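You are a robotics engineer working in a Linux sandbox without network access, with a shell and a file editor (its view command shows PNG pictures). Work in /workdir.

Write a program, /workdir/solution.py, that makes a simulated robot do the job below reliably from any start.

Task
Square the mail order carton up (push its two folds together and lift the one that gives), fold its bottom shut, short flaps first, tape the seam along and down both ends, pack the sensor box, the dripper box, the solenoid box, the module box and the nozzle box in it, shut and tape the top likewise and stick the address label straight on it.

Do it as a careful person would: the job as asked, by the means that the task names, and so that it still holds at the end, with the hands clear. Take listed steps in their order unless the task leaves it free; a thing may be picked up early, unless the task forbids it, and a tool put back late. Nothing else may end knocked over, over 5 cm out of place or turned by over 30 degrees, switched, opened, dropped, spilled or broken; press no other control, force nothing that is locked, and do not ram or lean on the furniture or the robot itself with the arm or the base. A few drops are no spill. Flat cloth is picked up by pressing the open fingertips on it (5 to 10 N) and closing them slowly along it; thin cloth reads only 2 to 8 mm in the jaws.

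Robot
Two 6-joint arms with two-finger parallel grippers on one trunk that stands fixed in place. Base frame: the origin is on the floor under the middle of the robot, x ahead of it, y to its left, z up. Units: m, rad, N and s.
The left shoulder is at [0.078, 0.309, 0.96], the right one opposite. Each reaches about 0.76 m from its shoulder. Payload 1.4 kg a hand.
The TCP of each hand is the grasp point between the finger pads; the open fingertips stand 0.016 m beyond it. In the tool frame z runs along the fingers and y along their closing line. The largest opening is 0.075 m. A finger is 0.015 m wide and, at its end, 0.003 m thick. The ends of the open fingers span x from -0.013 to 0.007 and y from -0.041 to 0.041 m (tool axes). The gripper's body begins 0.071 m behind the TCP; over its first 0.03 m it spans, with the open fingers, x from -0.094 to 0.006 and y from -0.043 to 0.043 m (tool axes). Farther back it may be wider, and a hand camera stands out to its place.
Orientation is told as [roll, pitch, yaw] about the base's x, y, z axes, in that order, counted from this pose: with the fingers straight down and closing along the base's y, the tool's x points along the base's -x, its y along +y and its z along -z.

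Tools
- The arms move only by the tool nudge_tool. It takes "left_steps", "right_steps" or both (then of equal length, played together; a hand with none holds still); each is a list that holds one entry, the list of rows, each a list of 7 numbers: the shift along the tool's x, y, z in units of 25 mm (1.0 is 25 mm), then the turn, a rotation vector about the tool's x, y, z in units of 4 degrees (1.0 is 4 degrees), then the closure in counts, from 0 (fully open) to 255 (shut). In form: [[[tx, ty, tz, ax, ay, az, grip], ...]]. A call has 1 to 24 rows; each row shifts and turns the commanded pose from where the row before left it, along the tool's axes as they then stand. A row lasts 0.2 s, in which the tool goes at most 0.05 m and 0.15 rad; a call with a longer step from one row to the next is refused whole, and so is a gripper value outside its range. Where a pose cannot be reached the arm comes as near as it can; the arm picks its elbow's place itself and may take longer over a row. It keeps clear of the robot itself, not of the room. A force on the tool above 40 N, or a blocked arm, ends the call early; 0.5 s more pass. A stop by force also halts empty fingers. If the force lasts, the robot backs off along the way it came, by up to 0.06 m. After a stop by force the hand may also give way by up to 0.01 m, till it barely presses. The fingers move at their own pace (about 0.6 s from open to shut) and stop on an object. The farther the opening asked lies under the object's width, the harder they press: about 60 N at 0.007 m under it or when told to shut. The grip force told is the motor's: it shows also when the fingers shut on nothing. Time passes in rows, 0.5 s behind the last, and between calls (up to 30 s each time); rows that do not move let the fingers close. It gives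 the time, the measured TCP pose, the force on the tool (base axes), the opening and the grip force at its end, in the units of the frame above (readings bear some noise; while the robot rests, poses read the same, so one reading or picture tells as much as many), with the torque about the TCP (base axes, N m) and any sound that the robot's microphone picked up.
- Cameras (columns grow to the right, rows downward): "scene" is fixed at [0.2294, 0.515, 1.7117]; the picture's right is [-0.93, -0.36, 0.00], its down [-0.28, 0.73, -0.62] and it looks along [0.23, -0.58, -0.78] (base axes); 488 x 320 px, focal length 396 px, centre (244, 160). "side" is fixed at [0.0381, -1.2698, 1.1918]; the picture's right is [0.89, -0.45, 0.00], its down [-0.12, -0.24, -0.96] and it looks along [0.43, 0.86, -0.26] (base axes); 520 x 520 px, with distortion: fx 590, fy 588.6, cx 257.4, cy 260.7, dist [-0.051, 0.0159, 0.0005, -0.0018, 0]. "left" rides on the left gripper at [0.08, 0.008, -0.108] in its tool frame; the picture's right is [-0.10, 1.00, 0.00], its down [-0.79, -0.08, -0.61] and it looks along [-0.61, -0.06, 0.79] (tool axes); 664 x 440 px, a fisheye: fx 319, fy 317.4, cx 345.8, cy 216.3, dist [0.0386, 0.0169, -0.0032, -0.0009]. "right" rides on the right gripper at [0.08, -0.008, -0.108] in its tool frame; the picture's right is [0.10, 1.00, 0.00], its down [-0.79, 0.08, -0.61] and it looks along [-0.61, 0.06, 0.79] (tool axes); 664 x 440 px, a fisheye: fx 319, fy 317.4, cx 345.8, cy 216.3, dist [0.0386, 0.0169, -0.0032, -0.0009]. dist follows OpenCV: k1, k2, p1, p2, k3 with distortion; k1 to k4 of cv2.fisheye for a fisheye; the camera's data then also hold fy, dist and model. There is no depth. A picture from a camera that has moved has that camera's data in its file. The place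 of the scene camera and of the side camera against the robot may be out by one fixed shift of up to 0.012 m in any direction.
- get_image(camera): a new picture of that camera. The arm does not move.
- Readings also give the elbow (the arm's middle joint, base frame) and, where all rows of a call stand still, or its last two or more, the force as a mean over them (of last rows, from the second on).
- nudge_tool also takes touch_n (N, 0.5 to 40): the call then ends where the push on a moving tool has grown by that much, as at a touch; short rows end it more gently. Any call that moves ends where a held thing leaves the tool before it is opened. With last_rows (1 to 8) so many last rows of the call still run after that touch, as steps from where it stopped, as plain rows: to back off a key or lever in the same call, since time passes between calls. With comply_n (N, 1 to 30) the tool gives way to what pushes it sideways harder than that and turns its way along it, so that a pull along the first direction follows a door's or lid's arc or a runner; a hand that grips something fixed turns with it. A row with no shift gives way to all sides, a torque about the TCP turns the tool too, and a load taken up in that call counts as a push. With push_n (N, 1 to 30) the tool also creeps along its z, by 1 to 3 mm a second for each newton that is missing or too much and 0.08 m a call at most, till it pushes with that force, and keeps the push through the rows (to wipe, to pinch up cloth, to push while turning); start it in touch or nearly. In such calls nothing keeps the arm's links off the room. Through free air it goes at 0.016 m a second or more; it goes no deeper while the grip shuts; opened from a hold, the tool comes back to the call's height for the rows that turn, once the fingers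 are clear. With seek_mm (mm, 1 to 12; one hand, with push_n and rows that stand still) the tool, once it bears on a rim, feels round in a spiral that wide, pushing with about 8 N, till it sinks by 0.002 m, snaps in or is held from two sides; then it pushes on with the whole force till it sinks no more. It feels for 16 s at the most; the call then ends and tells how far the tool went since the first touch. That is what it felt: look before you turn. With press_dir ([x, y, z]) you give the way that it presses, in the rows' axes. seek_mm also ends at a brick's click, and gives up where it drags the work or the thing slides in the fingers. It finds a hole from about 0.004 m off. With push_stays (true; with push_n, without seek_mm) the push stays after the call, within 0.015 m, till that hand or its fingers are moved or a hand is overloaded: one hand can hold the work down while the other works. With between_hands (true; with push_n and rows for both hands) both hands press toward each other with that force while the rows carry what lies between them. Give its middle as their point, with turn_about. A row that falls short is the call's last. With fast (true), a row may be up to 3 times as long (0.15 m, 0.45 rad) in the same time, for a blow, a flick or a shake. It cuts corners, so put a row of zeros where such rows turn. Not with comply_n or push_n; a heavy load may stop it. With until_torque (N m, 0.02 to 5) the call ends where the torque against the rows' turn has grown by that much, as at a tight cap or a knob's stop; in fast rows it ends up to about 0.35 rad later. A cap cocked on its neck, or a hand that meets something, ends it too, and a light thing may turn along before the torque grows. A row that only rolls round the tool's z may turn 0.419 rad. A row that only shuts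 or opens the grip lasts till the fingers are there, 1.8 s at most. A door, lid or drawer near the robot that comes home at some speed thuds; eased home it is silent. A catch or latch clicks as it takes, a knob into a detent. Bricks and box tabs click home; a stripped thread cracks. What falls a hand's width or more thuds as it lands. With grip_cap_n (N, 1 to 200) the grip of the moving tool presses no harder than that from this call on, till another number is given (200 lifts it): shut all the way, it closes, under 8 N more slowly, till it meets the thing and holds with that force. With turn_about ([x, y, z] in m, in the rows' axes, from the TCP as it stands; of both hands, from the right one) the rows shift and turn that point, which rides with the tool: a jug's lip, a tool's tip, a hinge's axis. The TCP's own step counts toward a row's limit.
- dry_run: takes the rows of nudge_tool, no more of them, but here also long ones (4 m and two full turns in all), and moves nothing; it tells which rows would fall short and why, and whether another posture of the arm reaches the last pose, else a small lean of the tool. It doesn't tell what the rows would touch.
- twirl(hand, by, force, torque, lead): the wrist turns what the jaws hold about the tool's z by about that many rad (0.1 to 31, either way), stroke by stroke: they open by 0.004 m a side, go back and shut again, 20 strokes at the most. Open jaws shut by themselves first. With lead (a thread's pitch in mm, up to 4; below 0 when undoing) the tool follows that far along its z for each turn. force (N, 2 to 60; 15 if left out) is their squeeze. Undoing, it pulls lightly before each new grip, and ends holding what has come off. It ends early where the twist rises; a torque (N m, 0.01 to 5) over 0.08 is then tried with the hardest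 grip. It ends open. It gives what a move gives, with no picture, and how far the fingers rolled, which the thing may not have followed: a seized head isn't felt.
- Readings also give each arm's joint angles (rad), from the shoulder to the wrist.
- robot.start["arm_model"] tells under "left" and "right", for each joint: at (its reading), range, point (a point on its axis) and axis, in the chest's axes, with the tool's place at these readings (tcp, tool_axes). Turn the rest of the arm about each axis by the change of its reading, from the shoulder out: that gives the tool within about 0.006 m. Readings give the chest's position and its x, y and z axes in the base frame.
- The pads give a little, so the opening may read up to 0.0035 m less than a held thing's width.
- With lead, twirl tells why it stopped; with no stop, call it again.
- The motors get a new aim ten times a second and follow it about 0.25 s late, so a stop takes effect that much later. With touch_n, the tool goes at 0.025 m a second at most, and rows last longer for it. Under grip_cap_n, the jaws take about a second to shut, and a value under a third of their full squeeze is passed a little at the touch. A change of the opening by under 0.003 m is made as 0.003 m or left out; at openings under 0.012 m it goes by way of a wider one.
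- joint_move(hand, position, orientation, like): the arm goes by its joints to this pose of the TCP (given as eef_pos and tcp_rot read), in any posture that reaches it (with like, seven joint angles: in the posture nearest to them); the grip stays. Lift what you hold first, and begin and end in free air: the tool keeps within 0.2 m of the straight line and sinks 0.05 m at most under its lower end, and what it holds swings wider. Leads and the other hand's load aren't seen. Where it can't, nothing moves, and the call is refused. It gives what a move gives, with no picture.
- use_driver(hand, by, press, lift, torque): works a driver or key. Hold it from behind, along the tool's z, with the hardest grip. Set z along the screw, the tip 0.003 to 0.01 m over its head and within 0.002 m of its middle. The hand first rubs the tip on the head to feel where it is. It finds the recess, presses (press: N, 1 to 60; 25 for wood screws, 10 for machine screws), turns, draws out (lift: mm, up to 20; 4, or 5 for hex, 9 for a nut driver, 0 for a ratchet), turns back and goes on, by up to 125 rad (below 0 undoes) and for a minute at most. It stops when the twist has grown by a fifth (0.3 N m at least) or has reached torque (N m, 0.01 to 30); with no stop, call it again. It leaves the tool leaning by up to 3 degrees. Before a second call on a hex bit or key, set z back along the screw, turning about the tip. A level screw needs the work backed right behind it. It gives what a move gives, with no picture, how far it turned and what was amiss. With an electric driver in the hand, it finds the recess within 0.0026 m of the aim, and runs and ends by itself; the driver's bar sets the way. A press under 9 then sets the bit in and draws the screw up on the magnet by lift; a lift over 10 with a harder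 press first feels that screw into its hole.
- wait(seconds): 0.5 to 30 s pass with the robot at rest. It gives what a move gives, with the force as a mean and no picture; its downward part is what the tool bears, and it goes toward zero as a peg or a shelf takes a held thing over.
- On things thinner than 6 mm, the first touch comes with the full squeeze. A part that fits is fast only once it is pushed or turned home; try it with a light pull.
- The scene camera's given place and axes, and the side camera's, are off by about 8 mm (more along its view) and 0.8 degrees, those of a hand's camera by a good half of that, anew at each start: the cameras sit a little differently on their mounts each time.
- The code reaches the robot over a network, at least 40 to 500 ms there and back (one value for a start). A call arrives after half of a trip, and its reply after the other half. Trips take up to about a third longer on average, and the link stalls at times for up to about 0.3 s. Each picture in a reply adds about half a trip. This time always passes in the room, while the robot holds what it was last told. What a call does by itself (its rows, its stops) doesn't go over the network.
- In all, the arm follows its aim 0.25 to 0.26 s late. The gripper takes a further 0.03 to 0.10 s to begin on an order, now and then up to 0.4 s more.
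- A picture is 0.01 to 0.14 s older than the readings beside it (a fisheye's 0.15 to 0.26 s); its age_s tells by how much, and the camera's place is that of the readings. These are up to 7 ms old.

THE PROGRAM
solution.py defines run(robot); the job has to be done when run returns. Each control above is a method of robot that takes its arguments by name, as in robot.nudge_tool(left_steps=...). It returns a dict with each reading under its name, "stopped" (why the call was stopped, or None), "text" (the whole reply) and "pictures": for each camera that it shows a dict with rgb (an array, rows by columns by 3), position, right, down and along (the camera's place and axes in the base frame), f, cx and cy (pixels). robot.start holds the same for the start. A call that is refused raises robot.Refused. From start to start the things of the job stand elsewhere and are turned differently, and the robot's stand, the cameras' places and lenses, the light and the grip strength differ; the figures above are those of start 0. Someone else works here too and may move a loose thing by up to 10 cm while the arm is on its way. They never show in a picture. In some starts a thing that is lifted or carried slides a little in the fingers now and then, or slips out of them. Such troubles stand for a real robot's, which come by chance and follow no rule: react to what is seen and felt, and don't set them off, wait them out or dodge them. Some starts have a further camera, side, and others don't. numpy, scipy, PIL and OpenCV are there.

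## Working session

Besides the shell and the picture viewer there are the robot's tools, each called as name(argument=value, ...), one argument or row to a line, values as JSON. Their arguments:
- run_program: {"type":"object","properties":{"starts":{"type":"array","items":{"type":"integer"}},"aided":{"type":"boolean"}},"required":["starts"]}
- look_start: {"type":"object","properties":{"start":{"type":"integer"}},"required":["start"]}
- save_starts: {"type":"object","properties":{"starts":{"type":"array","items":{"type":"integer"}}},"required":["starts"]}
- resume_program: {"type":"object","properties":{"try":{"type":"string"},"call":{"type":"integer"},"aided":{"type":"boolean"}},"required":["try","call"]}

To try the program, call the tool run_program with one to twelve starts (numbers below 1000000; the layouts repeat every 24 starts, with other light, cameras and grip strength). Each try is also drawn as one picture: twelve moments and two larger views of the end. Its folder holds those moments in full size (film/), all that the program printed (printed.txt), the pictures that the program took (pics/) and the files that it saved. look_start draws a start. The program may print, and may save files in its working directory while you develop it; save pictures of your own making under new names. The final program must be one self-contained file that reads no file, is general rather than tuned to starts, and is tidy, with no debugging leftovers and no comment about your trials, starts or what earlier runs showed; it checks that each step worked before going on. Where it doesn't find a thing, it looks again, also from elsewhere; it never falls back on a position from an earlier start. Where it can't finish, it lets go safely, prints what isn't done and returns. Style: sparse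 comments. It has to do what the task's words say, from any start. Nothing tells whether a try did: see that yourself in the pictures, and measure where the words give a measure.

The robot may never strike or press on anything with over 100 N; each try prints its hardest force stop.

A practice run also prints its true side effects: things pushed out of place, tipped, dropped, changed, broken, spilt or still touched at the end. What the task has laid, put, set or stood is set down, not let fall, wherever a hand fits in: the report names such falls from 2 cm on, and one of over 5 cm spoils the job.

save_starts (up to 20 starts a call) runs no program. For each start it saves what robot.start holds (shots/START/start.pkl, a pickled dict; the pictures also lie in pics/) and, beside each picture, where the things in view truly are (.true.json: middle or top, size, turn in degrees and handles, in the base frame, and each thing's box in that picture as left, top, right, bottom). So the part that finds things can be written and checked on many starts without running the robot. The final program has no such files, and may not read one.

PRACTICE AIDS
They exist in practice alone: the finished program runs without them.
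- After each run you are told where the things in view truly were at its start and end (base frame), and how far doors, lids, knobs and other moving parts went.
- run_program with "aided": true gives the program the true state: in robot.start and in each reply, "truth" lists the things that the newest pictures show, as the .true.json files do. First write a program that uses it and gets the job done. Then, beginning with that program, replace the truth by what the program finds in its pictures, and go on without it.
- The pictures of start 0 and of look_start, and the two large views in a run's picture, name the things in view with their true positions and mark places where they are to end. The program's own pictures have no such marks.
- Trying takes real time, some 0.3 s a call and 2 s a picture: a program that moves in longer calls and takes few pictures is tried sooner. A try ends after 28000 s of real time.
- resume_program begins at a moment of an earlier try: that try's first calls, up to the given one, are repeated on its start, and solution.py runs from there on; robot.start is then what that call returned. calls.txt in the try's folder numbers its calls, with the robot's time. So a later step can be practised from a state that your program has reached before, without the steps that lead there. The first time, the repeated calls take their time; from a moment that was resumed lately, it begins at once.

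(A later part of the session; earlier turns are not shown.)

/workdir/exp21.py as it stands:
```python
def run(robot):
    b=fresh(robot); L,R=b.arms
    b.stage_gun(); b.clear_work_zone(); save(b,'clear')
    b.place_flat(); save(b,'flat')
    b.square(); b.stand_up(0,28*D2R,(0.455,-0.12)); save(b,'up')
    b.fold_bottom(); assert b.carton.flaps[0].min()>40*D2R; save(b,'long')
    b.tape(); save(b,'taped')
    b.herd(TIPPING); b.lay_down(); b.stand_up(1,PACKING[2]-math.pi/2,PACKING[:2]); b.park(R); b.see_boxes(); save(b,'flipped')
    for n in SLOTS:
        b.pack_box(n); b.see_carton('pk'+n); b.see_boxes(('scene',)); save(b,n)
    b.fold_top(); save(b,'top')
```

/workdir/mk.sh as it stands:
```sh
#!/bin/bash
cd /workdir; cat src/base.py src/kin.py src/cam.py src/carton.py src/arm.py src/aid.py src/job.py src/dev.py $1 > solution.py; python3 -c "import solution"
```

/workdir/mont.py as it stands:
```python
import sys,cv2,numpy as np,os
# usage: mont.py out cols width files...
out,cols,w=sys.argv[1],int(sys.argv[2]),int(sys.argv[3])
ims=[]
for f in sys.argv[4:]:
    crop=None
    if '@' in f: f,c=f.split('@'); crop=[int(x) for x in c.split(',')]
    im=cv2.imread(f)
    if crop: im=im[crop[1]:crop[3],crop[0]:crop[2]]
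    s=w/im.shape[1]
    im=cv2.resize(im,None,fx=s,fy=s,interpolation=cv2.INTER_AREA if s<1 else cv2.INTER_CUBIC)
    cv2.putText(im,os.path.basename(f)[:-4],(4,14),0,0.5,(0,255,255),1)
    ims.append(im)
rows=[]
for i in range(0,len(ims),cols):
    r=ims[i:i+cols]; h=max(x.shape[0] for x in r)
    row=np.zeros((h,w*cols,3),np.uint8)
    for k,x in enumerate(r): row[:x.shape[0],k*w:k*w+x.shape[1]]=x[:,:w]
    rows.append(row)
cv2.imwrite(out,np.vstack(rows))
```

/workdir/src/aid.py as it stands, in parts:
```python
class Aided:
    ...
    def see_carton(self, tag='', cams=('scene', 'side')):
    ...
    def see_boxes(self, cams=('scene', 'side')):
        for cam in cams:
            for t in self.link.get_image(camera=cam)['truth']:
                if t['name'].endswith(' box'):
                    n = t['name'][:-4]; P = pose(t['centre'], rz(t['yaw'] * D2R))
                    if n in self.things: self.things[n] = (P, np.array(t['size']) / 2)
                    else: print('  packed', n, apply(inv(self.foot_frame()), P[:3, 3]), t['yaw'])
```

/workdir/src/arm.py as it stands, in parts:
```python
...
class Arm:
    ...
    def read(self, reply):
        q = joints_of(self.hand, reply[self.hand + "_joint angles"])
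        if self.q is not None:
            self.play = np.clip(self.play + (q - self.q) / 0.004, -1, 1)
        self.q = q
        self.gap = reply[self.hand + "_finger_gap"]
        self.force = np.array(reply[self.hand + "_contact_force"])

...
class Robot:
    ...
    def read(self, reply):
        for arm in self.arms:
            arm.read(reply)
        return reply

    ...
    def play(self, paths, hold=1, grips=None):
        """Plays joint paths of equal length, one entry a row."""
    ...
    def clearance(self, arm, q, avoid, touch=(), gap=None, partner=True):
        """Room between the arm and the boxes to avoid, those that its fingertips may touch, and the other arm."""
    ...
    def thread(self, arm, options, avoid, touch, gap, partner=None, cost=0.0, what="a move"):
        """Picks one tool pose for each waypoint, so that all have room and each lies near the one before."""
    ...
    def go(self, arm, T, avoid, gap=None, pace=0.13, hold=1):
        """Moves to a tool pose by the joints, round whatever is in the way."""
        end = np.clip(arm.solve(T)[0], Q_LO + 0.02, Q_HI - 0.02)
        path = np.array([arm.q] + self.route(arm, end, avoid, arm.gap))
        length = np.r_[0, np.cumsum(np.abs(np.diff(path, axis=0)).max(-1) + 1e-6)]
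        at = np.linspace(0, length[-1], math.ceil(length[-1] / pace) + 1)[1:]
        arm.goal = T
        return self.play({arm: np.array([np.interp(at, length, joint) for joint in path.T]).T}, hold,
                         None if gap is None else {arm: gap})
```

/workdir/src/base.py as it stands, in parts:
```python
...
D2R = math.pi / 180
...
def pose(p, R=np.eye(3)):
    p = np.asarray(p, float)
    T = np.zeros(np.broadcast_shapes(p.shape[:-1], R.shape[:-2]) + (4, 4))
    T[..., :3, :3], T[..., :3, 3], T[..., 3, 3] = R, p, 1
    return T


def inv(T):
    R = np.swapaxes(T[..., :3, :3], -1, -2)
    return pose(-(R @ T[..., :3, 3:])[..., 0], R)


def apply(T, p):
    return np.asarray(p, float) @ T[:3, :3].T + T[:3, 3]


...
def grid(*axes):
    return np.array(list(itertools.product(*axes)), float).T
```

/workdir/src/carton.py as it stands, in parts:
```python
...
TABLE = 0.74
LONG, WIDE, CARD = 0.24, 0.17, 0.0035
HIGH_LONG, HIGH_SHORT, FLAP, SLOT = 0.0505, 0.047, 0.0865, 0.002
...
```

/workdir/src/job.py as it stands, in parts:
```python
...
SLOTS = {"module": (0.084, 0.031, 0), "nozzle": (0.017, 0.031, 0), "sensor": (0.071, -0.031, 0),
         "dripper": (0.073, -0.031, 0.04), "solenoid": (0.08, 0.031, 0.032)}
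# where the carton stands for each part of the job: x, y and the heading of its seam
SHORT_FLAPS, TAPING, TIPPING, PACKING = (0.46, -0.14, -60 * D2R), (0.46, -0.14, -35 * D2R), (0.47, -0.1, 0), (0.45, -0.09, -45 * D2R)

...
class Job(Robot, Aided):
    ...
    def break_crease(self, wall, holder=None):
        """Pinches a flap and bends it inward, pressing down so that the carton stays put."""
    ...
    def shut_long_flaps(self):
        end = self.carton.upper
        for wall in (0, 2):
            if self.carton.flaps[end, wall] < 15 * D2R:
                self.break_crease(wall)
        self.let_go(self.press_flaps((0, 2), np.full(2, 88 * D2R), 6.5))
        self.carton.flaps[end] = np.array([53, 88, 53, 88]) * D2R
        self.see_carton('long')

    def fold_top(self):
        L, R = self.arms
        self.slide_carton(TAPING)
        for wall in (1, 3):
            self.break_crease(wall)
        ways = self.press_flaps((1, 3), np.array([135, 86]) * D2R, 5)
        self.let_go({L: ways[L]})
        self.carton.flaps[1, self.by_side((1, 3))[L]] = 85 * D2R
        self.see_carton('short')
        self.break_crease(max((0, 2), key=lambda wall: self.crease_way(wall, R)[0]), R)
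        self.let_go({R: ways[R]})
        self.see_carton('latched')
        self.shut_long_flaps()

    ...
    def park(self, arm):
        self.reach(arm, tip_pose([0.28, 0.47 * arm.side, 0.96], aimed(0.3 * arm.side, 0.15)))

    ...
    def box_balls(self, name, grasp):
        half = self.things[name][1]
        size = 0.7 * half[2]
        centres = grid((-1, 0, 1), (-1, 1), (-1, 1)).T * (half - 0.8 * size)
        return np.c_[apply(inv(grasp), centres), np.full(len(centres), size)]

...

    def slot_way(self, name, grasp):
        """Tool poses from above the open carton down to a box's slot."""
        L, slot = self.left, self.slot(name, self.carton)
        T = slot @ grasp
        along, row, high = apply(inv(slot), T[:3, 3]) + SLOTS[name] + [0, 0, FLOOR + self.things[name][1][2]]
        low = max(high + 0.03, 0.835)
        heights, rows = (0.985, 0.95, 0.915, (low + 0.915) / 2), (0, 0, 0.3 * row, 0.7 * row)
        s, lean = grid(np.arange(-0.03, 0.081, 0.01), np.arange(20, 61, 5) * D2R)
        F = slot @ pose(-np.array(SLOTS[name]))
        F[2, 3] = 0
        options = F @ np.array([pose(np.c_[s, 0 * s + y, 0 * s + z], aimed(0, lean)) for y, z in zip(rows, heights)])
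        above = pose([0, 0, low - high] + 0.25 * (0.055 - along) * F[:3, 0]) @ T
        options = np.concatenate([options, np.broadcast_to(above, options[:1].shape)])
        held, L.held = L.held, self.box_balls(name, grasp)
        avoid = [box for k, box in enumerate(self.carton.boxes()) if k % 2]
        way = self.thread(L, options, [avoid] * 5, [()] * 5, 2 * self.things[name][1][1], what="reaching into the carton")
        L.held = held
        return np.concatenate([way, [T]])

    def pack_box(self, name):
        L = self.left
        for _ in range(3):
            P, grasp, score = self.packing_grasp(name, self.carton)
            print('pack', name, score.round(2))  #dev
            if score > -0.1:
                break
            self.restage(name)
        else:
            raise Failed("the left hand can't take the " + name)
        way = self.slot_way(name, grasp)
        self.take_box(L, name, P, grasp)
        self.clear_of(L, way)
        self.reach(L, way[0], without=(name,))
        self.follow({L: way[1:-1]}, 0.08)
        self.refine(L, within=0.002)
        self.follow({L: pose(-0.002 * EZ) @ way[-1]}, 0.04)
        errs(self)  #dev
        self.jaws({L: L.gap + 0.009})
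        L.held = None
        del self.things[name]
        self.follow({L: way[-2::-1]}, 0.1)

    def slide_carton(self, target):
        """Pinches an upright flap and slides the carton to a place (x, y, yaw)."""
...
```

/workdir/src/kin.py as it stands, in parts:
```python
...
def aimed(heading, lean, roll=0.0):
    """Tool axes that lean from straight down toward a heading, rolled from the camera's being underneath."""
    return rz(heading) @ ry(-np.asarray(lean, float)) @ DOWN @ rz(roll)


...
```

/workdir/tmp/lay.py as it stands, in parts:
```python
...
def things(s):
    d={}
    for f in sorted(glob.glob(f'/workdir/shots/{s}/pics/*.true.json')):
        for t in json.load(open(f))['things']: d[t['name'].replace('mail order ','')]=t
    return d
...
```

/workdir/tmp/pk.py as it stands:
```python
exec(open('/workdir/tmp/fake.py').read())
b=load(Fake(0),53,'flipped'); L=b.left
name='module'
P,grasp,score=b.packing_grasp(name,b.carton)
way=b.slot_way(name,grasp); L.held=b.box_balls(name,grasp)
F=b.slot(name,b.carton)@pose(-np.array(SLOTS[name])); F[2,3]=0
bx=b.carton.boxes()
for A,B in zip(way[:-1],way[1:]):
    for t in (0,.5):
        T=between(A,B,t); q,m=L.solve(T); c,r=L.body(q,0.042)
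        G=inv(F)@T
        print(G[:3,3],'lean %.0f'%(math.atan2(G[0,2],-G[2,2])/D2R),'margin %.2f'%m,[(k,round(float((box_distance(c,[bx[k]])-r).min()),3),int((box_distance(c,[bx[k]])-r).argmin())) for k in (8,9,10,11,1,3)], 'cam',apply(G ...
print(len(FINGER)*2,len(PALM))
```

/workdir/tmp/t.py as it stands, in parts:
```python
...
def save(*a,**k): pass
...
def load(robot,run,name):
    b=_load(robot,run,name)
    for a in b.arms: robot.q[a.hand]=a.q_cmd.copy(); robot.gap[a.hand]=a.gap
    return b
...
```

```bash
cd /workdir && python3 - <<'E'
s=open('src/job.py').read()
a=s.index("    def slot_way("); b=s.index("    def pack_box(")
s=s[:a]+'''    def slot_way(self, name, grasp):
        """Tool poses from above the open carton down to a box's slot, with the hand's camera inside the near flap."""
        L, slot = self.left, self.slot(name, self.carton)
        T, F = slot @ grasp, slot @ pose(-np.array(SLOTS[name]))
        F[2, 3] = 0
        along, row, high = apply(inv(F), T[:3, 3])
        heights = np.linspace(0.985, max(high + 0.025, 0.81), 9)
        rows = row * np.clip((0.95 - heights) / 0.09, 0, 1)
        s, lean = grid(np.arange(-0.03, 0.081, 0.005), np.arange(15, 61, 5) * D2R)
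        options = F @ np.array([pose(np.c_[s, 0 * s + y, 0 * s + z], aimed(0, lean)) for y, z in zip(rows, heights)])
        options[-1] = pose([0, 0, heights[-1] - high] + 0.25 * (0.055 - along) * F[:3, 0]) @ T
        ends = [(F @ pose([end * (LONG / 2 + 0.1), 0, TABLE]), np.array([0.1, 0.1, 2 * HIGH_LONG + FLAP + CARD])) for end in (-1, 1)]
        held, L.held = L.held, self.box_balls(name, grasp)
        try:
            way = self.thread(L, options, [ends] * 9, [()] * 9, 2 * self.things[name][1][1], what="reaching into the carton")
        finally:
            L.held = held
        return np.concatenate([way, [T]])

'''+s[b:]
open('src/job.py','w').write(s)
E
./mk.sh exp21.py; sed -i "s/^name='module'/import sys; name=sys.argv[1]/; s/for t in (0,.5):/for t in (.5,):/" tmp/pk.py; python3 tmp/pk.py module; python3 tmp/pk.py sensor;  python3 tmp/pk.py nozzle
```

```text
   tight reaching into the carton left 0.28
[-0.013 -0.     0.974] lean 32 margin 0.21 [(8, 0.067, 0), (9, 0.084, 38), (10, 0.067, 1), (11, 0.089, 27), (1, 0.139, 38), (3, 0.152, 28)] cam [-0.152 -0.     1.03 ]
[-0.025  0.002  0.952] lean 28 margin 0.21 [(8, 0.056, 0), (9, 0.092, 38), (10, 0.06, 1), (11, 0.082, 27), (1, 0.129, 38), (3, 0.126, 28)] cam [-0.159  0.002  1.02 ]
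[-0.025  0.007  0.93 ] lean 25 margin 0.21 [(8, 0.044, 4), (9, 0.09, 39), (10, 0.058, 5), (11, 0.066, 27), (1, 0.115, 38), (3, 0.111, 28)] cam [-0.156  0.007  1.004]
[-0.015  0.014  0.908] lean 25 margin 0.20 [(8, 0.031, 6), (9, 0.08, 39), (10, 0.059, 7), (11, 0.042, 27), (1, 0.095, 38), (3, 0.107, 28)] cam [-0.146  0.014  0.982]
[-0.018  0.022  0.887] lean 23 margin 0.20 [(8, 0.018, 8), (9, 0.082, 39), (10, 0.061, 9), (11, 0.027, 27), (1, 0.089, 38), (3, 0.096, 28)] cam [-0.145  0.022  0.966]
[0.015 0.028 0.865] lean 28 margin 0.18 [(8, 0.009, 8), (9, 0.049, 39), (10, 0.067, 9), (11, -0.012, 27), (1, 0.051, 38), (3, 0.074, 27)] cam [-0.119  0.028  0.932]
[0.055 0.031 0.843] lean 35 margin 0.17 [(8, 0.007, 17), (9, 0.008, 39), (10, 0.069, 16), (11, 0.014, 27), (1, 0.008, 38), (3, 0.045, 27)] cam [-0.087  0.031  0.892]
[0.058 0.031 0.821] lean 35 margin 0.18 [(8, 0.007, 19), (9, 0.011, 39), (10, 0.069, 18), (11, 0.017, 27), (1, 0.005, 38), (3, 0.03, 27)] cam [-0.084  0.031  0.87 ]
[0.061 0.031 0.79 ] lean 35 margin 0.19 [(8, 0.007, 21), (9, 0.012, 14), (10, 0.07, 20), (11, 0.021, 27), (1, 0.002, 38), (3, 0.021, 27)] cam [-0.081  0.031  0.839]
16 12
   tight reaching into the carton left 0.25
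[0.013 0.    0.974] lean 38 margin 0.20 [(8, 0.062, 30), (9, 0.06, 38), (10, 0.063, 28), (11, 0.073, 27), (1, 0.125, 38), (3, 0.151, 28)] cam [-0.132  0.     1.017]
[-0.002 -0.002  0.952] lean 32 margin 0.22 [(8, 0.058, 38), (9, 0.067, 38), (10, 0.056, 36), (11, 0.065, 27), (1, 0.113, 38), (3, 0.125, 28)] cam [-0.142 -0.002  1.008]
[-0.017 -0.007  0.93 ] lean 28 margin 0.23 [(8, 0.057, 4), (9, 0.08, 39), (10, 0.045, 5), (11, 0.059, 27), (1, 0.107, 38), (3, 0.099, 28)] cam [-0.152 -0.007  0.998]
[-0.02  -0.014  0.908] lean 25 margin 0.23 [(8, 0.058, 6), (9, 0.083, 39), (10, 0.032, 7), (11, 0.044, 27), (1, 0.098, 38), (3, 0.083, 28)] cam [-0.151 -0.014  0.982]
[-0.023 -0.022  0.887] lean 23 margin 0.23 [(8, 0.06, 8), (9, 0.086, 39), (10, 0.019, 9), (11, 0.03, 27), (1, 0.093, 38), (3, 0.069, 28)] cam [-0.15  -0.022  0.966]
[ 0.01  -0.028  0.865] lean 28 margin 0.20 [(8, 0.066, 8), (9, 0.054, 39), (10, 0.01, 9), (11, -0.012, 27), (1, 0.056, 38), (3, 0.074, 27)] cam [-0.124 -0.028  0.932]
[ 0.05  -0.031  0.843] lean 35 margin 0.19 [(8, 0.069, 17), (9, 0.013, 39), (10, 0.007, 16), (11, 0.006, 27), (1, 0.013, 38), (3, 0.041, 27)] cam [-0.092 -0.031  0.892]
[ 0.054 -0.031  0.821] lean 35 margin 0.19 [(8, 0.069, 21), (9, 0.012, 39), (10, 0.007, 18), (11, 0.011, 27), (1, 0.009, 38), (3, 0.025, 27)] cam [-0.088 -0.031  0.87 ]
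[ 0.059 -0.031  0.792] lean 35 margin 0.18 [(8, 0.069, 21), (9, 0.017, 14), (10, 0.008, 20), (11, 0.017, 27), (1, 0.004, 38), (3, 0.017, 27)] cam [-0.083 -0.031  0.841]
16 12
   tight reaching into the carton left -0.13
[0.058 0.    0.974] lean 47 margin 0.22 [(8, 0.063, 30), (9, 0.057, 38), (10, 0.064, 28), (11, 0.052, 27), (1, 0.125, 38), (3, 0.136, 27)] cam [-0.092  0.     0.992]
[0.055 0.002 0.952] lean 45 margin 0.23 [(8, 0.057, 0), (9, 0.05, 38), (10, 0.061, 1), (11, 0.038, 27), (1, 0.107, 38), (3, 0.121, 27)] cam [-0.093  0.002  0.976]
[0.065 0.007 0.93 ] lean 45 margin 0.22 [(8, 0.044, 4), (9, 0.038, 38), (10, 0.057, 5), (11, 0.027, 27), (1, 0.083, 38), (3, 0.102, 27)] cam [-0.083  0.007  0.954]
[0.075 0.014 0.908] lean 45 margin 0.21 [(8, 0.03, 6), (9, 0.028, 38), (10, 0.058, 9), (11, 0.027, 27), (1, 0.059, 38), (3, 0.086, 27)] cam [-0.073  0.014  0.932]
[0.073 0.022 0.887] lean 42 margin 0.19 [(8, 0.016, 8), (9, 0.03, 38), (10, 0.061, 9), (11, 0.025, 27), (1, 0.044, 38), (3, 0.072, 27)] cam [-0.075  0.022  0.917]
[0.06  0.028 0.865] lean 38 margin 0.17 [(8, 0.009, 8), (9, 0.039, 12), (10, 0.067, 9), (11, 0.016, 27), (1, 0.046, 38), (3, 0.059, 27)] cam [-0.084  0.028  0.908]
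[0.05  0.031 0.843] lean 32 margin 0.12 [(8, 0.006, 17), (9, 0.024, 14), (10, 0.069, 16), (11, 0.011, 27), (1, 0.055, 38), (3, 0.048, 27)] cam [-0.09   0.031  0.898]
[0.044 0.031 0.821] lean 28 margin 0.03 [(8, 0.007, 21), (9, 0.017, 14), (10, 0.069, 20), (11, 0.01, 27), (1, 0.062, 38), (3, 0.04, 27)] cam [-0.09   0.031  0.889]
[0.041 0.031 0.79 ] lean 25 margin 0.01 [(8, 0.007, 21), (9, 0.016, 14), (10, 0.07, 20), (11, 0.011, 27), (1, 0.041, 14), (3, 0.021, 27)] cam [-0.09   0.031  0.863]
16 12
```

```bash
cd /workdir && python3 - <<'E'
s=open('src/job.py').read()
s=s.replace('''        ends = [(F @ pose([end * (LONG / 2 + 0.1), 0, TABLE]), np.array([0.1, 0.1, 2 * HIGH_LONG + FLAP + CARD])) for end in (-1, 1)]
''','''        ends = [(F @ pose([end * (LONG / 2 + 0.1), 0, TABLE]), np.array([0.1, 0.1, up])) for end, up in ((-1, 0.25), (1, 0.19))]
''')
s=s.replace("(0.47, -0.1, 0), (0.45, -0.09, -45 * D2R)","(0.47, -0.1, 0), (0.425, -0.06, -45 * D2R)")
open('src/job.py','w').write(s)
E
./mk.sh exp21.py; sed -i "s/^import sys; name/b.carton=standing(PACKING); import sys; name/" tmp/pk.py; python3 tmp/pk.py module|cut -c1-150; python3 tmp/pk.py nozzle|cut -c1-150
python3 - <<'E'
import json,glob
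for s in range(24):
    T={t['name']:t for f in glob.glob(f'/workdir/shots/{s}/pics/*.true.json') for t in json.load(open(f))['things']}
    l=T.get('address label'); print(s,l and (l['centre'][:2],round(l['yaw']+90)), end=' | ')
E
```

```text
   tight reaching into the carton left 0.3
[0.002 0.    0.974] lean 28 margin 0.22 [(8, 0.066, 36), (9, 0.097, 27), (10, 0.066, 38), (11, 0.071, 38), (1, 0.161, 30), (3, 0.128, 38)] cam [-0.132
[-0.01   0.002  0.952] lean 23 margin 0.22 [(8, 0.061, 1), (9, 0.087, 27), (10, 0.058, 0), (11, 0.078, 39), (1, 0.136, 30), (3, 0.117, 38)] cam [-0.13
[0.017 0.007 0.93 ] lean 25 margin 0.19 [(8, 0.058, 5), (9, 0.059, 27), (10, 0.046, 4), (11, 0.048, 39), (1, 0.145, 27), (3, 0.083, 38)] cam [-0.114  
[0.05  0.014 0.908] lean 30 margin 0.19 [(8, 0.059, 7), (9, 0.036, 27), (10, 0.032, 6), (11, 0.015, 39), (1, 0.116, 27), (3, 0.049, 36)] cam [-0.087  
[0.05  0.022 0.887] lean 30 margin 0.25 [(8, 0.062, 9), (9, 0.02, 27), (10, 0.019, 8), (11, 0.015, 39), (1, 0.095, 27), (3, 0.031, 36)] cam [-0.087  0
[0.05  0.028 0.865] lean 30 margin 0.30 [(8, 0.067, 9), (9, 0.013, 27), (10, 0.011, 8), (11, 0.015, 39), (1, 0.074, 27), (3, 0.018, 38)] cam [-0.087  
[0.05  0.031 0.843] lean 30 margin 0.35 [(8, 0.07, 16), (9, 0.013, 27), (10, 0.008, 8), (11, 0.015, 39), (1, 0.054, 27), (3, 0.015, 39)] cam [-0.087  
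[0.055 0.031 0.821] lean 32 margin 0.43 [(8, 0.07, 18), (9, 0.016, 27), (10, 0.008, 8), (11, 0.016, 39), (1, 0.032, 27), (3, 0.01, 39)] cam [-0.085  0
[0.061 0.031 0.79 ] lean 35 margin 0.50 [(8, 0.07, 20), (9, 0.02, 27), (10, 0.008, 17), (11, 0.015, 14), (1, 0.02, 27), (3, 0.004, 38)] cam [-0.081  0
16 12
[0.072 0.    0.974] lean 42 margin 0.23 [(8, 0.065, 28), (9, 0.072, 27), (10, 0.065, 30), (11, 0.045, 38), (1, 0.152, 27), (3, 0.119, 38)] cam [-0.075
[0.07  0.002 0.952] lean 40 margin 0.25 [(8, 0.061, 1), (9, 0.058, 27), (10, 0.059, 0), (11, 0.036, 38), (1, 0.137, 27), (3, 0.1, 38)] cam [-0.076  0.
[0.068 0.007 0.93 ] lean 37 margin 0.25 [(8, 0.058, 5), (9, 0.045, 27), (10, 0.045, 4), (11, 0.037, 38), (1, 0.122, 27), (3, 0.082, 38)] cam [-0.077  
[0.065 0.014 0.908] lean 35 margin 0.25 [(8, 0.059, 7), (9, 0.034, 27), (10, 0.032, 6), (11, 0.04, 38), (1, 0.107, 27), (3, 0.066, 38)] cam [-0.077  0
[0.062 0.022 0.887] lean 32 margin 0.24 [(8, 0.062, 9), (9, 0.026, 27), (10, 0.019, 8), (11, 0.043, 38), (1, 0.092, 27), (3, 0.054, 36)] cam [-0.077  
[0.057 0.028 0.865] lean 30 margin 0.25 [(8, 0.067, 9), (9, 0.021, 27), (10, 0.011, 8), (11, 0.031, 15), (1, 0.077, 27), (3, 0.05, 38)] cam [-0.08   0
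[0.052 0.031 0.843] lean 28 margin 0.24 [(8, 0.07, 16), (9, 0.018, 27), (10, 0.008, 8), (11, 0.014, 15), (1, 0.062, 27), (3, 0.055, 38)] cam [-0.082  
[0.044 0.031 0.821] lean 23 margin 0.18 [(8, 0.07, 20), (9, 0.016, 27), (10, 0.008, 8), (11, 0.012, 14), (1, 0.052, 27), (3, 0.062, 13)] cam [-0.084  
[0.041 0.031 0.79 ] lean 20 margin 0.16 [(8, 0.07, 20), (9, 0.017, 27), (10, 0.008, 8), (11, 0.011, 14), (1, 0.032, 27), (3, 0.034, 15)] cam [-0.083  
16 12
0 ([0.705, 0.045], 0) | 1 ([0.678, -0.041], 6) | 2 ([0.7, 0.104], 14) | 3 ([0.705, -0.005], 0) | 4 ([0.752, -0.027], 4) | 5 ([0.668, 0.022], 7) | 6 ([0.686, 0.12], -17) | 7 ([0.611, 0.147], 11) | 8 ([0.623, 0.099], -3) | 9 ([0.625, 0.104], -19) | 10 ([0.614, 0.084], -10) | 11 ([0.671, 0.084], 9) | 12 ([0.643, 0.14], 6) | 13 ([0.655, 0.145], 0) | 14 ([0.705, 0.045], 0) | 15 ([0.655, 0.095], 0) | 16 ([0.655, 0.195], 0) | 17 ([0.655, 0.045], 0) | 18 ([0.684, 0.197], -24) | 19 ([0.605, 0.045], 0) | 20 ([0.737, 0.06], -4) | 21 ([0.698, 0.026], 1) | 22 ([0.705, -0.073], 22) | 23 ([0.646, 0.041], 32) | 
```

```bash
cd /workdir && cat > exp21.py <<'E'
def run(robot):
    b=load(robot,53,'flipped'); L,R=b.arms; b.shown='l'
    b.slide_carton(PACKING); b.park(R)
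    for n in SLOTS:
        b.pack_box(n); b.see_carton('pk'+n); b.see_boxes(('scene',)); save(b,n)
        assert b.carton.flaps[1].max()<10*D2R
    b.fold_top(); save(b,'top')
E
./mk.sh exp21.py
```

```text
(no output)
```

resume_program(
  try="053_start0",
  call=351,
  aided=true,
)

```text
start 0: the program ran to its end; ended at 1036 s after 193 calls; force stops 0; side effects: none; picture: runs/054_start0/film.png
truly, at the start (base frame, m): mail order carton middle [0.53, -0.195, 0.742], turned -90.0 degrees; sensor box middle [0.725, -0.097, 0.76], turned -152.0 degrees; mail order carton inside top [0.485, -0.195, 0.828], turned -90.0 degrees; dripper box middle [0.408, 0.034, 0.757], turned 169.0 degrees; solenoid box middle [0.668, 0.163, 0.76], turned 23.0 degrees; module box middle [0.424, 0.176, 0.756], turned -95.0 degrees; nozzle box middle [0.62, -0.018, 0.755], turned 13.0 degrees; address label middle [0.705, 0.045, 0.815], turned -90.0 degrees; mail order carton front bottom flap middle [0.436, -0.195, 0.742], turned to 0.0 degrees (shut 90.0, open 0.0); mail order carton left bottom flap middle [0.44, -0.16, 0.749], turned to 0.0 degrees (shut 90.0, open 0.0); mail order carton back bottom flap middle [0.436, -0.365, 0.752], turned to 0.0 degrees (shut 90.0, open 0.0); mail order carton left wall middle [0.53, -0.16, 0.749], turned to 2.0 degrees (shut 90.0, open 0.0); mail order carton right bottom flap middle [0.44, -0.4, 0.745], turned to -0.0 degrees (shut 90.0, open 0.0); mail order carton back wall middle [0.53, -0.365, 0.752], turned to 178.0 degrees (shut 90.0, open 0.0); mail order carton right wall middle [0.53, -0.4, 0.745], turned to 2.0 degrees (shut 90.0, open 0.0); mail order carton left top flap middle [0.62, -0.16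, 0.749], turned to 0.0 degrees (shut 90.0, open 0.0)
truly, at the end (base frame, m): mail order carton middle [0.469, -0.121, 0.792], turned -12.0 degrees; sensor box middle [0.511, -0.245, 0.767], turned 164.0 degrees; mail order carton inside top [0.451, -0.206, 0.748], turned -12.0 degrees; dripper box middle [0.516, -0.249, 0.805], turned 166.0 degrees; solenoid box middle [0.538, -0.188, 0.799], turned 164.0 degrees; module box middle [0.542, -0.193, 0.763], turned -16.0 degrees; nozzle box middle [0.467, -0.172, 0.76], turned 169.0 degrees; address label middle [0.705, 0.045, 0.815], turned -90.0 degrees; mail order carton front top flap middle [0.467, -0.13, 0.885], turned to 13.0 degrees (shut 90.0, open 0.0); mail order carton back top flap middle [0.434, -0.263, 0.877], turned to 38.3 degrees (shut 90.0, open 0.0); mail order carton left top flap middle [0.371, -0.19, 0.839], turned to 90.4 degrees (shut 90.0, open 0.0); mail order carton right top flap middle [0.526, -0.22, 0.842], turned to 85.7 degrees (shut 90.0, open 0.0); mail order carton left wall middle [0.329, -0.18, 0.792], turned to 91.4 degrees (shut 90.0, open 0.0); mail order carton back wall middle [0.429, -0.29, 0.792], turned to 88.6 degrees (shut 90.0, open 0.0); mail order carton front bottom flap middle [0.46, -0.163, 0.742], turned to 90.0 degrees (shut 90.0, open 0.0); mail order carton right wall middle [0.568, -0.23, 0.792], turned to 91.4 degrees (shut 90.0, open 0.0)
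truly, parts that move: mail order carton front bottom flap turns from 90 (shut) to 0 (open) degrees: 0 at the start, -2.1 to 90.3 on the way, 90 at the end; mail order carton left bottom flap turns from 90 (shut) to 0 (open) degrees: 0 at the start, -1.2 to 151.7 on the way, 89.7 at the end; mail order carton back bottom flap turns from 90 (shut) to 0 (open) degrees: 0 at the start, -2.6 to 90.3 on the way, 90 at the end; mail order carton left wall turns from 90 (shut) to 0 (open) degrees: 2 at the start, 2 to 92.2 on the way, 91.4 at the end; mail order carton right bottom flap turns from 90 (shut) to 0 (open) degrees: -0 at the start, -0.3 to 142.5 on the way, 89.7 at the end; mail order carton back wall turns from 90 (shut) to 0 (open) degrees: 178 at the start, 45.1 to 178 on the way, 88.6 at the end; mail order carton right wall turns from 90 (shut) to 0 (open) degrees: 2 at the start, 2 to 134.9 on the way, 91.4 at the end; mail order carton left top flap turns from 90 (shut) to 0 (open) degrees: 0 at the start, 0 to 151.2 on the way, 90.4 at the end
d nozzle [0.009 0.03  0.021] 131.0
checkpoint dripper call 425
pack solenoid 1.0
   tight reaching into the carton left 0.09
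took solenoid 0.0444 [-1.2  0.7 -5.2]
      l err mm [ 0. -0.  6.] deg [-0. -0. -0.] F [-6.5  5.6  1.8] gap 0.0444
[437 838s] pksolenoid mid [ 0.427 -0.068  0.792] X [-0. -0.  1.] Y [-0.69  0.73 -0.  ] shear 88 flaps [90 90 90 90] [ 1 -1  0  1]
  packed sensor [ 0.071 -0.03   0.027] 133.0
  packed dripper [ 0.078 -0.033  0.065] 135.0
  packed solenoid [0.081 0.032 0.059] 133.0
  packed module [0.087 0.028 0.023] -47.0
  packed nozzle [0.009 0.03  0.021] 131.0
checkpoint solenoid call 438
slide right 1.0
[450 858s] slid mid [ 0.459 -0.14   0.792] X [0. 0. 1.] Y [-0.82  0.57  0.  ] shear 88 flaps [90 90 90 90] [ 1 -1 -1  1]
crease 1 right 1.0 45.0
[459 877s] bent1 mid [ 0.453 -0.141  0.792] X [0. 0. 1.] Y [-0.82  0.57  0.  ] shear 88 flaps [90 90 90 90] [ 1 44 -1  1]
[464 883s] broken1 mid [ 0.46  -0.138  0.792] X [-0. -0.  1.] Y [-0.81  0.58 -0.  ] shear 88 flaps [90 90 90 90] [ 1 21 -1  1]
crease 3 right 1.0 45.0
[471 899s] bent3 mid [ 0.459 -0.138  0.793] X [0.01 0.   1.  ] Y [-0.81  0.58  0.  ] shear 88 flaps [90 90 90 90] [ 1 21 -1 46]
[476 904s] broken3 mid [ 0.463 -0.137  0.792] X [ 0. -0.  1.] Y [-0.81  0.59  0.  ] shear 88 flaps [90 90 90 90] [ 1 21 -1 22]
[492 933s] held mid [ 0.462 -0.137  0.792] X [-0.  0.  1.] Y [-0.81  0.59 -0.  ] shear 88 flaps [90 90 90 90] [  1  92  -1 151]
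[495 937s] short mid [ 0.462 -0.137  0.792] X [-0.  0.  1.] Y [-0.81  0.59 -0.  ] shear 88 flaps [90 90 90 90] [ 0 92 -1 92]
crease 0 left 1.0 45.0
[502 953s] bent0 mid [ 0.463 -0.139  0.792] X [ 0. -0.  1.] Y [-0.82  0.57  0.  ] shear 88 flaps [90 90 90 90] [44 90 -1 91]
[507 958s] broken0 mid [ 0.464 -0.138  0.792] X [ 0. -0.  1.] Y [-0.82  0.57  0.  ] shear 88 flaps [90 90 90 90] [23 90 -1 91]
[510 962s] latched mid [ 0.464 -0.138  0.792] X [ 0. -0.  1.] Y [-0.82  0.57  0.  ] shear 88 flaps [90 90 90 90] [21 78 -1 91]
crease 2 right 1.0 45.0
[521 989s] bent2 mid [ 0.478 -0.127  0.792] X [0. 0. 1.] Y [-0.81  0.59  0.  ] shear 92 flaps [90 90 90 90] [ 1 83 37 91]
[526 994s] broken2 mid [ 0.468 -0.136  0.792] X [0. 0. 1.] Y [-0.82  0.57  0.  ] shear 92 flaps [90 90 90 90] [ 1 83 18 90]
[541 1032s] held mid [ 0.45  -0.198  0.792] X [0. 0. 1.] Y [-0.96  0.27  0.  ] shear 91 flaps [90 90 90 90] [13 86 54 90]
[544 1035s] long mid [ 0.449 -0.205  0.792] X [0. 0. 1.] Y [-0.98  0.21  0.  ] shear 91 flaps [90 90 90 90] [13 86 38 90]
checkpoint top call 544
```

```bash
cd /workdir && head -48 runs/054_start0/printed.txt | grep -v packed | cut -c1-150; R=runs/054_start0; python3 mont.py tmp/m.png 3 420 $R/pksolenoid_scene.png@130,60,400,300 $R/short_scene.png@130,60,400,300 $R/latched_scene.png@130,60,400,300 $R/bent2_scene.png@130,60,400,300 $R/held_scene.png@130,40,400,280 $R/held_side.png@100,130,400,400
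```

```text
slide right 1.0
[361 685s] slid mid [ 0.427 -0.068  0.792] X [-0.  0.  1.] Y [-0.69  0.72 -0.  ] shear 88 flaps [90 90 90 90] [1 0 0 1]
pack module 1.0
   tight reaching into the carton left 0.3
took module 0.0411 [-1.5 -0.5 -3.2]
      l err mm [-0. -2.  4.] deg [-0. -0. -0.] F [-1.3 -0.2  3. ] gap 0.0411
[376 719s] pkmodule mid [ 0.427 -0.068  0.792] X [-0.  0.  1.] Y [-0.69  0.72 -0.  ] shear 88 flaps [90 90 90 90] [1 0 0 1]
checkpoint module call 377
pack nozzle 1.0
   tight reaching into the carton left -0.0
took nozzle 0.0391 [-3.5 -0.5 -3.1]
      l err mm [-2.  1.  6.] deg [0. 1. 0.] F [ 6.  -5.   8.3] gap 0.0391
[393 752s] pknozzle mid [ 0.428 -0.068  0.792] X [-0.  0.  1.] Y [-0.69  0.73 -0.  ] shear 88 flaps [90 90 90 90] [ 1 -1  0  1]
checkpoint nozzle call 394
pack sensor 1.0
took sensor 0.0495 [-1.1 -0.6 -4.1]
      l err mm [ 2. -1. 10.] deg [-1. -1.  0.] F [-3.1  5.2  3. ] gap 0.0493
[407 780s] pksensor mid [ 0.427 -0.068  0.792] X [-0.  0.  1.] Y [-0.69  0.73 -0.  ] shear 88 flaps [90 90 90 90] [ 1 -1  0  1]
checkpoint sensor call 408
pack dripper 1.0
took dripper 0.0471 [-0.4 -1.3 -4.1]
      l err mm [4. 3. 1.] deg [-0. -0.  1.] F [-5.1  6.   0.4] gap 0.0471
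[424 812s] pkdripper mid [ 0.427 -0.068  0.792] X [-0.  0.  1.] Y [-0.69  0.73 -0.  ] shear 88 flaps [90 90 90 90] [ 1 -1  0  1]
checkpoint dripper call 425
pack solenoid 1.0
   tight reaching into the carton left 0.09
took solenoid 0.0444 [-1.2  0.7 -5.2]
      l err mm [ 0. -0.  6.] deg [-0. -0. -0.] F [-6.5  5.6  1.8] gap 0.0444
[437 838s] pksolenoid mid [ 0.427 -0.068  0.792] X [-0. -0.  1.] Y [-0.69  0.73 -0.  ] shear 88 flaps [90 90 90 90] [ 1 -1  0  1]
checkpoint solenoid call 438
slide right 1.0
[450 858s] slid mid [ 0.459 -0.14   0.792] X [0. 0. 1.] Y [-0.82  0.57  0.  ] shear 88 flaps [90 90 90 90] [ 1 -1 -1  1]
crease 1 right 1.0 45.0
```

View /workdir/tmp/m.png

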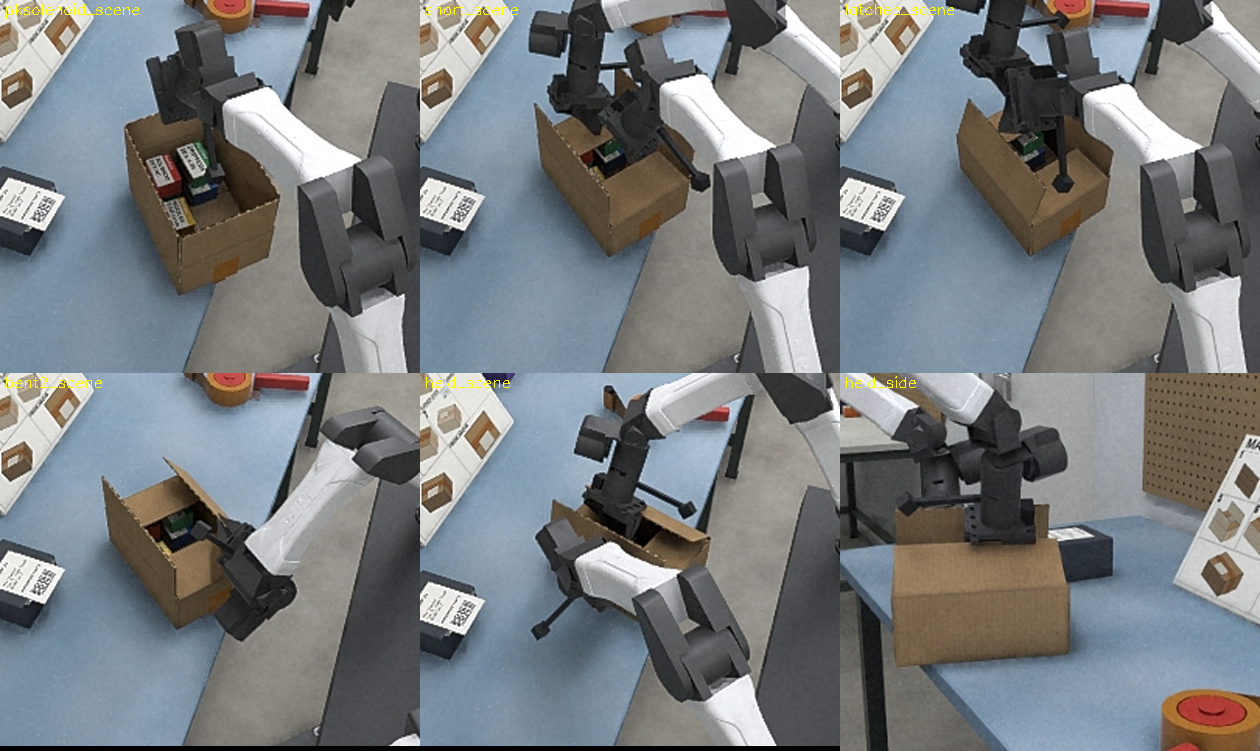

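```bash
cd /workdir && python3 - <<'E'
s=open('src/job.py').read()
s=s.replace('''        for wall in (0, 2):
            if self.carton.flaps[end, wall] < 15 * D2R:
                self.break_crease(wall)
''','''        for wall in (0, 2, 0, 2):
            if self.carton.flaps[end, wall] < 15 * D2R:
                self.break_crease(wall)
''')
s=s.replace('''        self.see_carton('latched')
''','''        self.see_carton('latched'); save(self, 'latched')  #dev
''')
open('src/job.py','w').write(s)
s=open('src/arm.py').read()
s=s.replace('''        arm.goal = T
        return self.play({arm: np.array([np.interp(at''','''        arm.goal = T
        if getattr(self, 'trace', 0):  #dev
            fine = np.array([np.interp(np.linspace(0, length[-1], 200), length, joint) for joint in path.T]).T; room = self.clearance(arm, fine, avoid)  #dev
            print('   go', arm.hand, len(path), room[::20], room.min(), room.argmin()); self.see_carton('go%d' % self.link.n)  #dev
        return self.play({arm: np.array([np.interp(at''')
open('src/arm.py','w').write(s)
E
cat > exp21.py <<'E'
def run(robot):
    b=load(robot,54,'solenoid'); L,R=b.arms
    sl=b.shut_long_flaps
    def f(): b.trace=1; sl()
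    Job.shut_long_flaps0=Job.shut_long_flaps
    def g(self): self.trace=1; self.shut_long_flaps0(); self.trace=0
    Job.shut_long_flaps=g
    b.fold_top(); save(b,'top')
E
./mk.sh exp21.py
```

```text
(no output)
```

resume_program(
  try="054_start0",
  call=438,
  aided=true,
)

```text
start 0: the program ran to its end; ended at 1059 s after 131 calls; force stops 0; side effects: none; picture: runs/055_start0/film.png
truly, at the start (base frame, m): mail order carton middle [0.53, -0.195, 0.742], turned -90.0 degrees; sensor box middle [0.725, -0.097, 0.76], turned -152.0 degrees; mail order carton inside top [0.485, -0.195, 0.828], turned -90.0 degrees; dripper box middle [0.408, 0.034, 0.757], turned 169.0 degrees; solenoid box middle [0.668, 0.163, 0.76], turned 23.0 degrees; module box middle [0.424, 0.176, 0.756], turned -95.0 degrees; nozzle box middle [0.62, -0.018, 0.755], turned 13.0 degrees; address label middle [0.705, 0.045, 0.815], turned -90.0 degrees; mail order carton front bottom flap middle [0.436, -0.195, 0.742], turned to 0.0 degrees (shut 90.0, open 0.0); mail order carton left bottom flap middle [0.44, -0.16, 0.749], turned to 0.0 degrees (shut 90.0, open 0.0); mail order carton back bottom flap middle [0.436, -0.365, 0.752], turned to 0.0 degrees (shut 90.0, open 0.0); mail order carton left wall middle [0.53, -0.16, 0.749], turned to 2.0 degrees (shut 90.0, open 0.0); mail order carton right bottom flap middle [0.44, -0.4, 0.745], turned to -0.0 degrees (shut 90.0, open 0.0); mail order carton back wall middle [0.53, -0.365, 0.752], turned to 178.0 degrees (shut 90.0, open 0.0); mail order carton right wall middle [0.53, -0.4, 0.745], turned to 2.0 degrees (shut 90.0, open 0.0); mail order carton left top flap middle [0.62, -0.16,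 0.749], turned to 0.0 degrees (shut 90.0, open 0.0)
truly, at the end (base frame, m): mail order carton middle [0.458, -0.081, 0.792], turned -14.0 degrees; mail order carton inside top [0.437, -0.165, 0.748], turned -14.0 degrees; solenoid box middle [0.524, -0.149, 0.799], turned 161.0 degrees; address label middle [0.705, 0.045, 0.815], turned -90.0 degrees; mail order carton front top flap middle [0.45, -0.114, 0.87], turned to 51.9 degrees (shut 90.0, open 0.0); mail order carton back top flap middle [0.419, -0.215, 0.869], turned to 52.6 degrees (shut 90.0, open 0.0); mail order carton left top flap middle [0.358, -0.147, 0.84], turned to 88.8 degrees (shut 90.0, open 0.0); mail order carton right top flap middle [0.511, -0.182, 0.84], turned to 88.8 degrees (shut 90.0, open 0.0); mail order carton back wall middle [0.411, -0.248, 0.792], turned to 88.3 degrees (shut 90.0, open 0.0); mail order carton front bottom flap middle [0.448, -0.123, 0.742], turned to 90.0 degrees (shut 90.0, open 0.0); mail order carton left wall middle [0.317, -0.135, 0.792], turned to 91.7 degrees (shut 90.0, open 0.0); mail order carton right wall middle [0.553, -0.194, 0.792], turned to 91.7 degrees (shut 90.0, open 0.0); mail order carton back bottom flap middle [0.422, -0.206, 0.742], turned to 90.0 degrees (shut 90.0, open 0.0); mail order carton right bottom flap middle [0.511, -0.182, 0.745], turned to 89.7 degrees (shut 90.0, open 0.0); mail order carton left bottom flap middle [0.358, -0.147, 0.745], turned to 89.7 degrees (shut 90.0, open 0.0); label feeder middle [0.731, 0.045, 0.777], turned -90.0 degrees
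truly, parts that move: mail order carton front bottom flap turns from 90 (shut) to 0 (open) degrees: 0 at the start, 0 to 90.2 on the way, 90 at the end; mail order carton left bottom flap turns from 90 (shut) to 0 (open) degrees: 0 at the start, 0 to 89.9 on the way, 89.7 at the end; mail order carton back bottom flap turns from 90 (shut) to 0 (open) degrees: 0 at the start, 0 to 90.2 on the way, 90 at the end; mail order carton left wall turns from 90 (shut) to 0 (open) degrees: 2 at the start, 2 to 92.1 on the way, 91.7 at the end; mail order carton right bottom flap turns from 90 (shut) to 0 (open) degrees: -0 at the start, -0 to 89.9 on the way, 89.7 at the end; mail order carton back wall turns from 90 (shut) to 0 (open) degrees: 178 at the start, 87.8 to 178 on the way, 88.3 at the end; mail order carton right wall turns from 90 (shut) to 0 (open) degrees: 2 at the start, 2 to 92.2 on the way, 91.7 at the end; mail order carton left top flap turns from 90 (shut) to 0 (open) degrees: 0 at the start, 0 to 141.6 on the way, 88.8 at the end
] Y [-0.82  0.58  0.  ] shear 88 flaps [90 90 90 90] [ 0 94  0 87]
crease 0 left 1.0 45.0
[505 957s] bent0 mid [ 0.457 -0.136  0.792] X [ 0. -0.  1.] Y [-0.84  0.55  0.  ] shear 89 flaps [90 90 90 90] [43 92  0 88]
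[510 962s] broken0 mid [ 0.458 -0.136  0.792] X [-0.  0.  1.] Y [-0.83  0.55 -0.  ] shear 89 flaps [90 90 90 90] [23 91  0 86]
[513 966s] latched mid [ 0.458 -0.136  0.792] X [0. 0. 1.] Y [-0.83  0.55  0.  ] shear 89 flaps [90 90 90 90] [21 81  0 85]
checkpoint latched call 513
crease 2 right 1.0 45.0
   go left 10 [0.022 0.038 0.102 0.173 0.207 0.21  0.193 0.174 0.159 0.151] 0.018457330590096927 3
[515 966s] go513 mid [ 0.458 -0.136  0.792] X [0. 0. 1.] Y [-0.83  0.55  0.  ] shear 89 flaps [90 90 90 90] [21 81  0 85]
   go right 2 [0.055 0.056 0.058 0.055 0.045 0.038 0.039 0.03  0.012 0.004] -0.0026036428589073235 197
[519 973s] go517 mid [ 0.458 -0.136  0.792] X [0. 0. 1.] Y [-0.83  0.55  0.  ] shear 89 flaps [90 90 90 90] [21 81  0 85]
[527 992s] bent2 mid [ 0.434 -0.154  0.792] X [0. 0. 1.] Y [-0.94  0.34 -0.  ] shear 89 flaps [90 90 90 90] [21 81 -2 85]
[532 998s] broken2 mid [ 0.435 -0.154  0.792] X [0. 0. 1.] Y [-0.94  0.34  0.  ] shear 89 flaps [90 90 90 90] [19 80 -2 85]
crease 2 right -0.04 65.0
   go right 2 [0.006 0.017 0.03  0.039 0.035 0.032 0.031 0.029 0.027 0.026] 0.0061785932949637475 0
[534 998s] go532 mid [ 0.435 -0.154  0.792] X [0. 0. 1.] Y [-0.94  0.34  0.  ] shear 89 flaps [90 90 90 90] [19 80 -2 85]
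   reach right -0.0 [ 0.872 -0.341  1.071 -1.167  0.81  -2.063]
[543 1017s] bent2 mid [ 0.447 -0.141  0.792] X [-0.  0.  1.] Y [-0.94  0.35 -0.  ] shear 92 flaps [90 90 90 90] [ 7 87 60 89]
[548 1023s] broken2 mid [ 0.439 -0.15   0.792] X [-0.  0.  1.] Y [-0.94  0.35 -0.  ] shear 92 flaps [90 90 90 90] [ 8 87 34 88]
   go right 8 [0.022 0.045 0.03  0.027 0.031 0.03  0.035 0.029 0.025 0.033] 0.022018538222330783 0
[550 1023s] go548 mid [ 0.439 -0.15   0.792] X [-0.  0.  1.] Y [-0.94  0.35 -0.  ] shear 92 flaps [90 90 90 90] [ 8 87 34 88]
   go left 2 [0.119 0.152 0.158 0.172 0.194 0.209 0.203 0.177 0.155 0.088] 0.02118846326719333 199
[554 1034s] go552 mid [ 0.439 -0.15   0.792] X [-0.  0.  1.] Y [-0.94  0.35 -0.  ] shear 92 flaps [90 90 90 90] [ 8 87 34 88]
[566 1055s] held mid [ 0.435 -0.165  0.792] X [ 0. -0.  1.] Y [-0.97  0.24  0.  ] shear 92 flaps [90 90 90 90] [90 90 90 90]
[569 1058s] long mid [ 0.435 -0.165  0.792] X [-0. -0.  1.] Y [-0.97  0.24 -0.  ] shear 92 flaps [90 90 90 90] [52 89 53 89]
checkpoint top call 569
```

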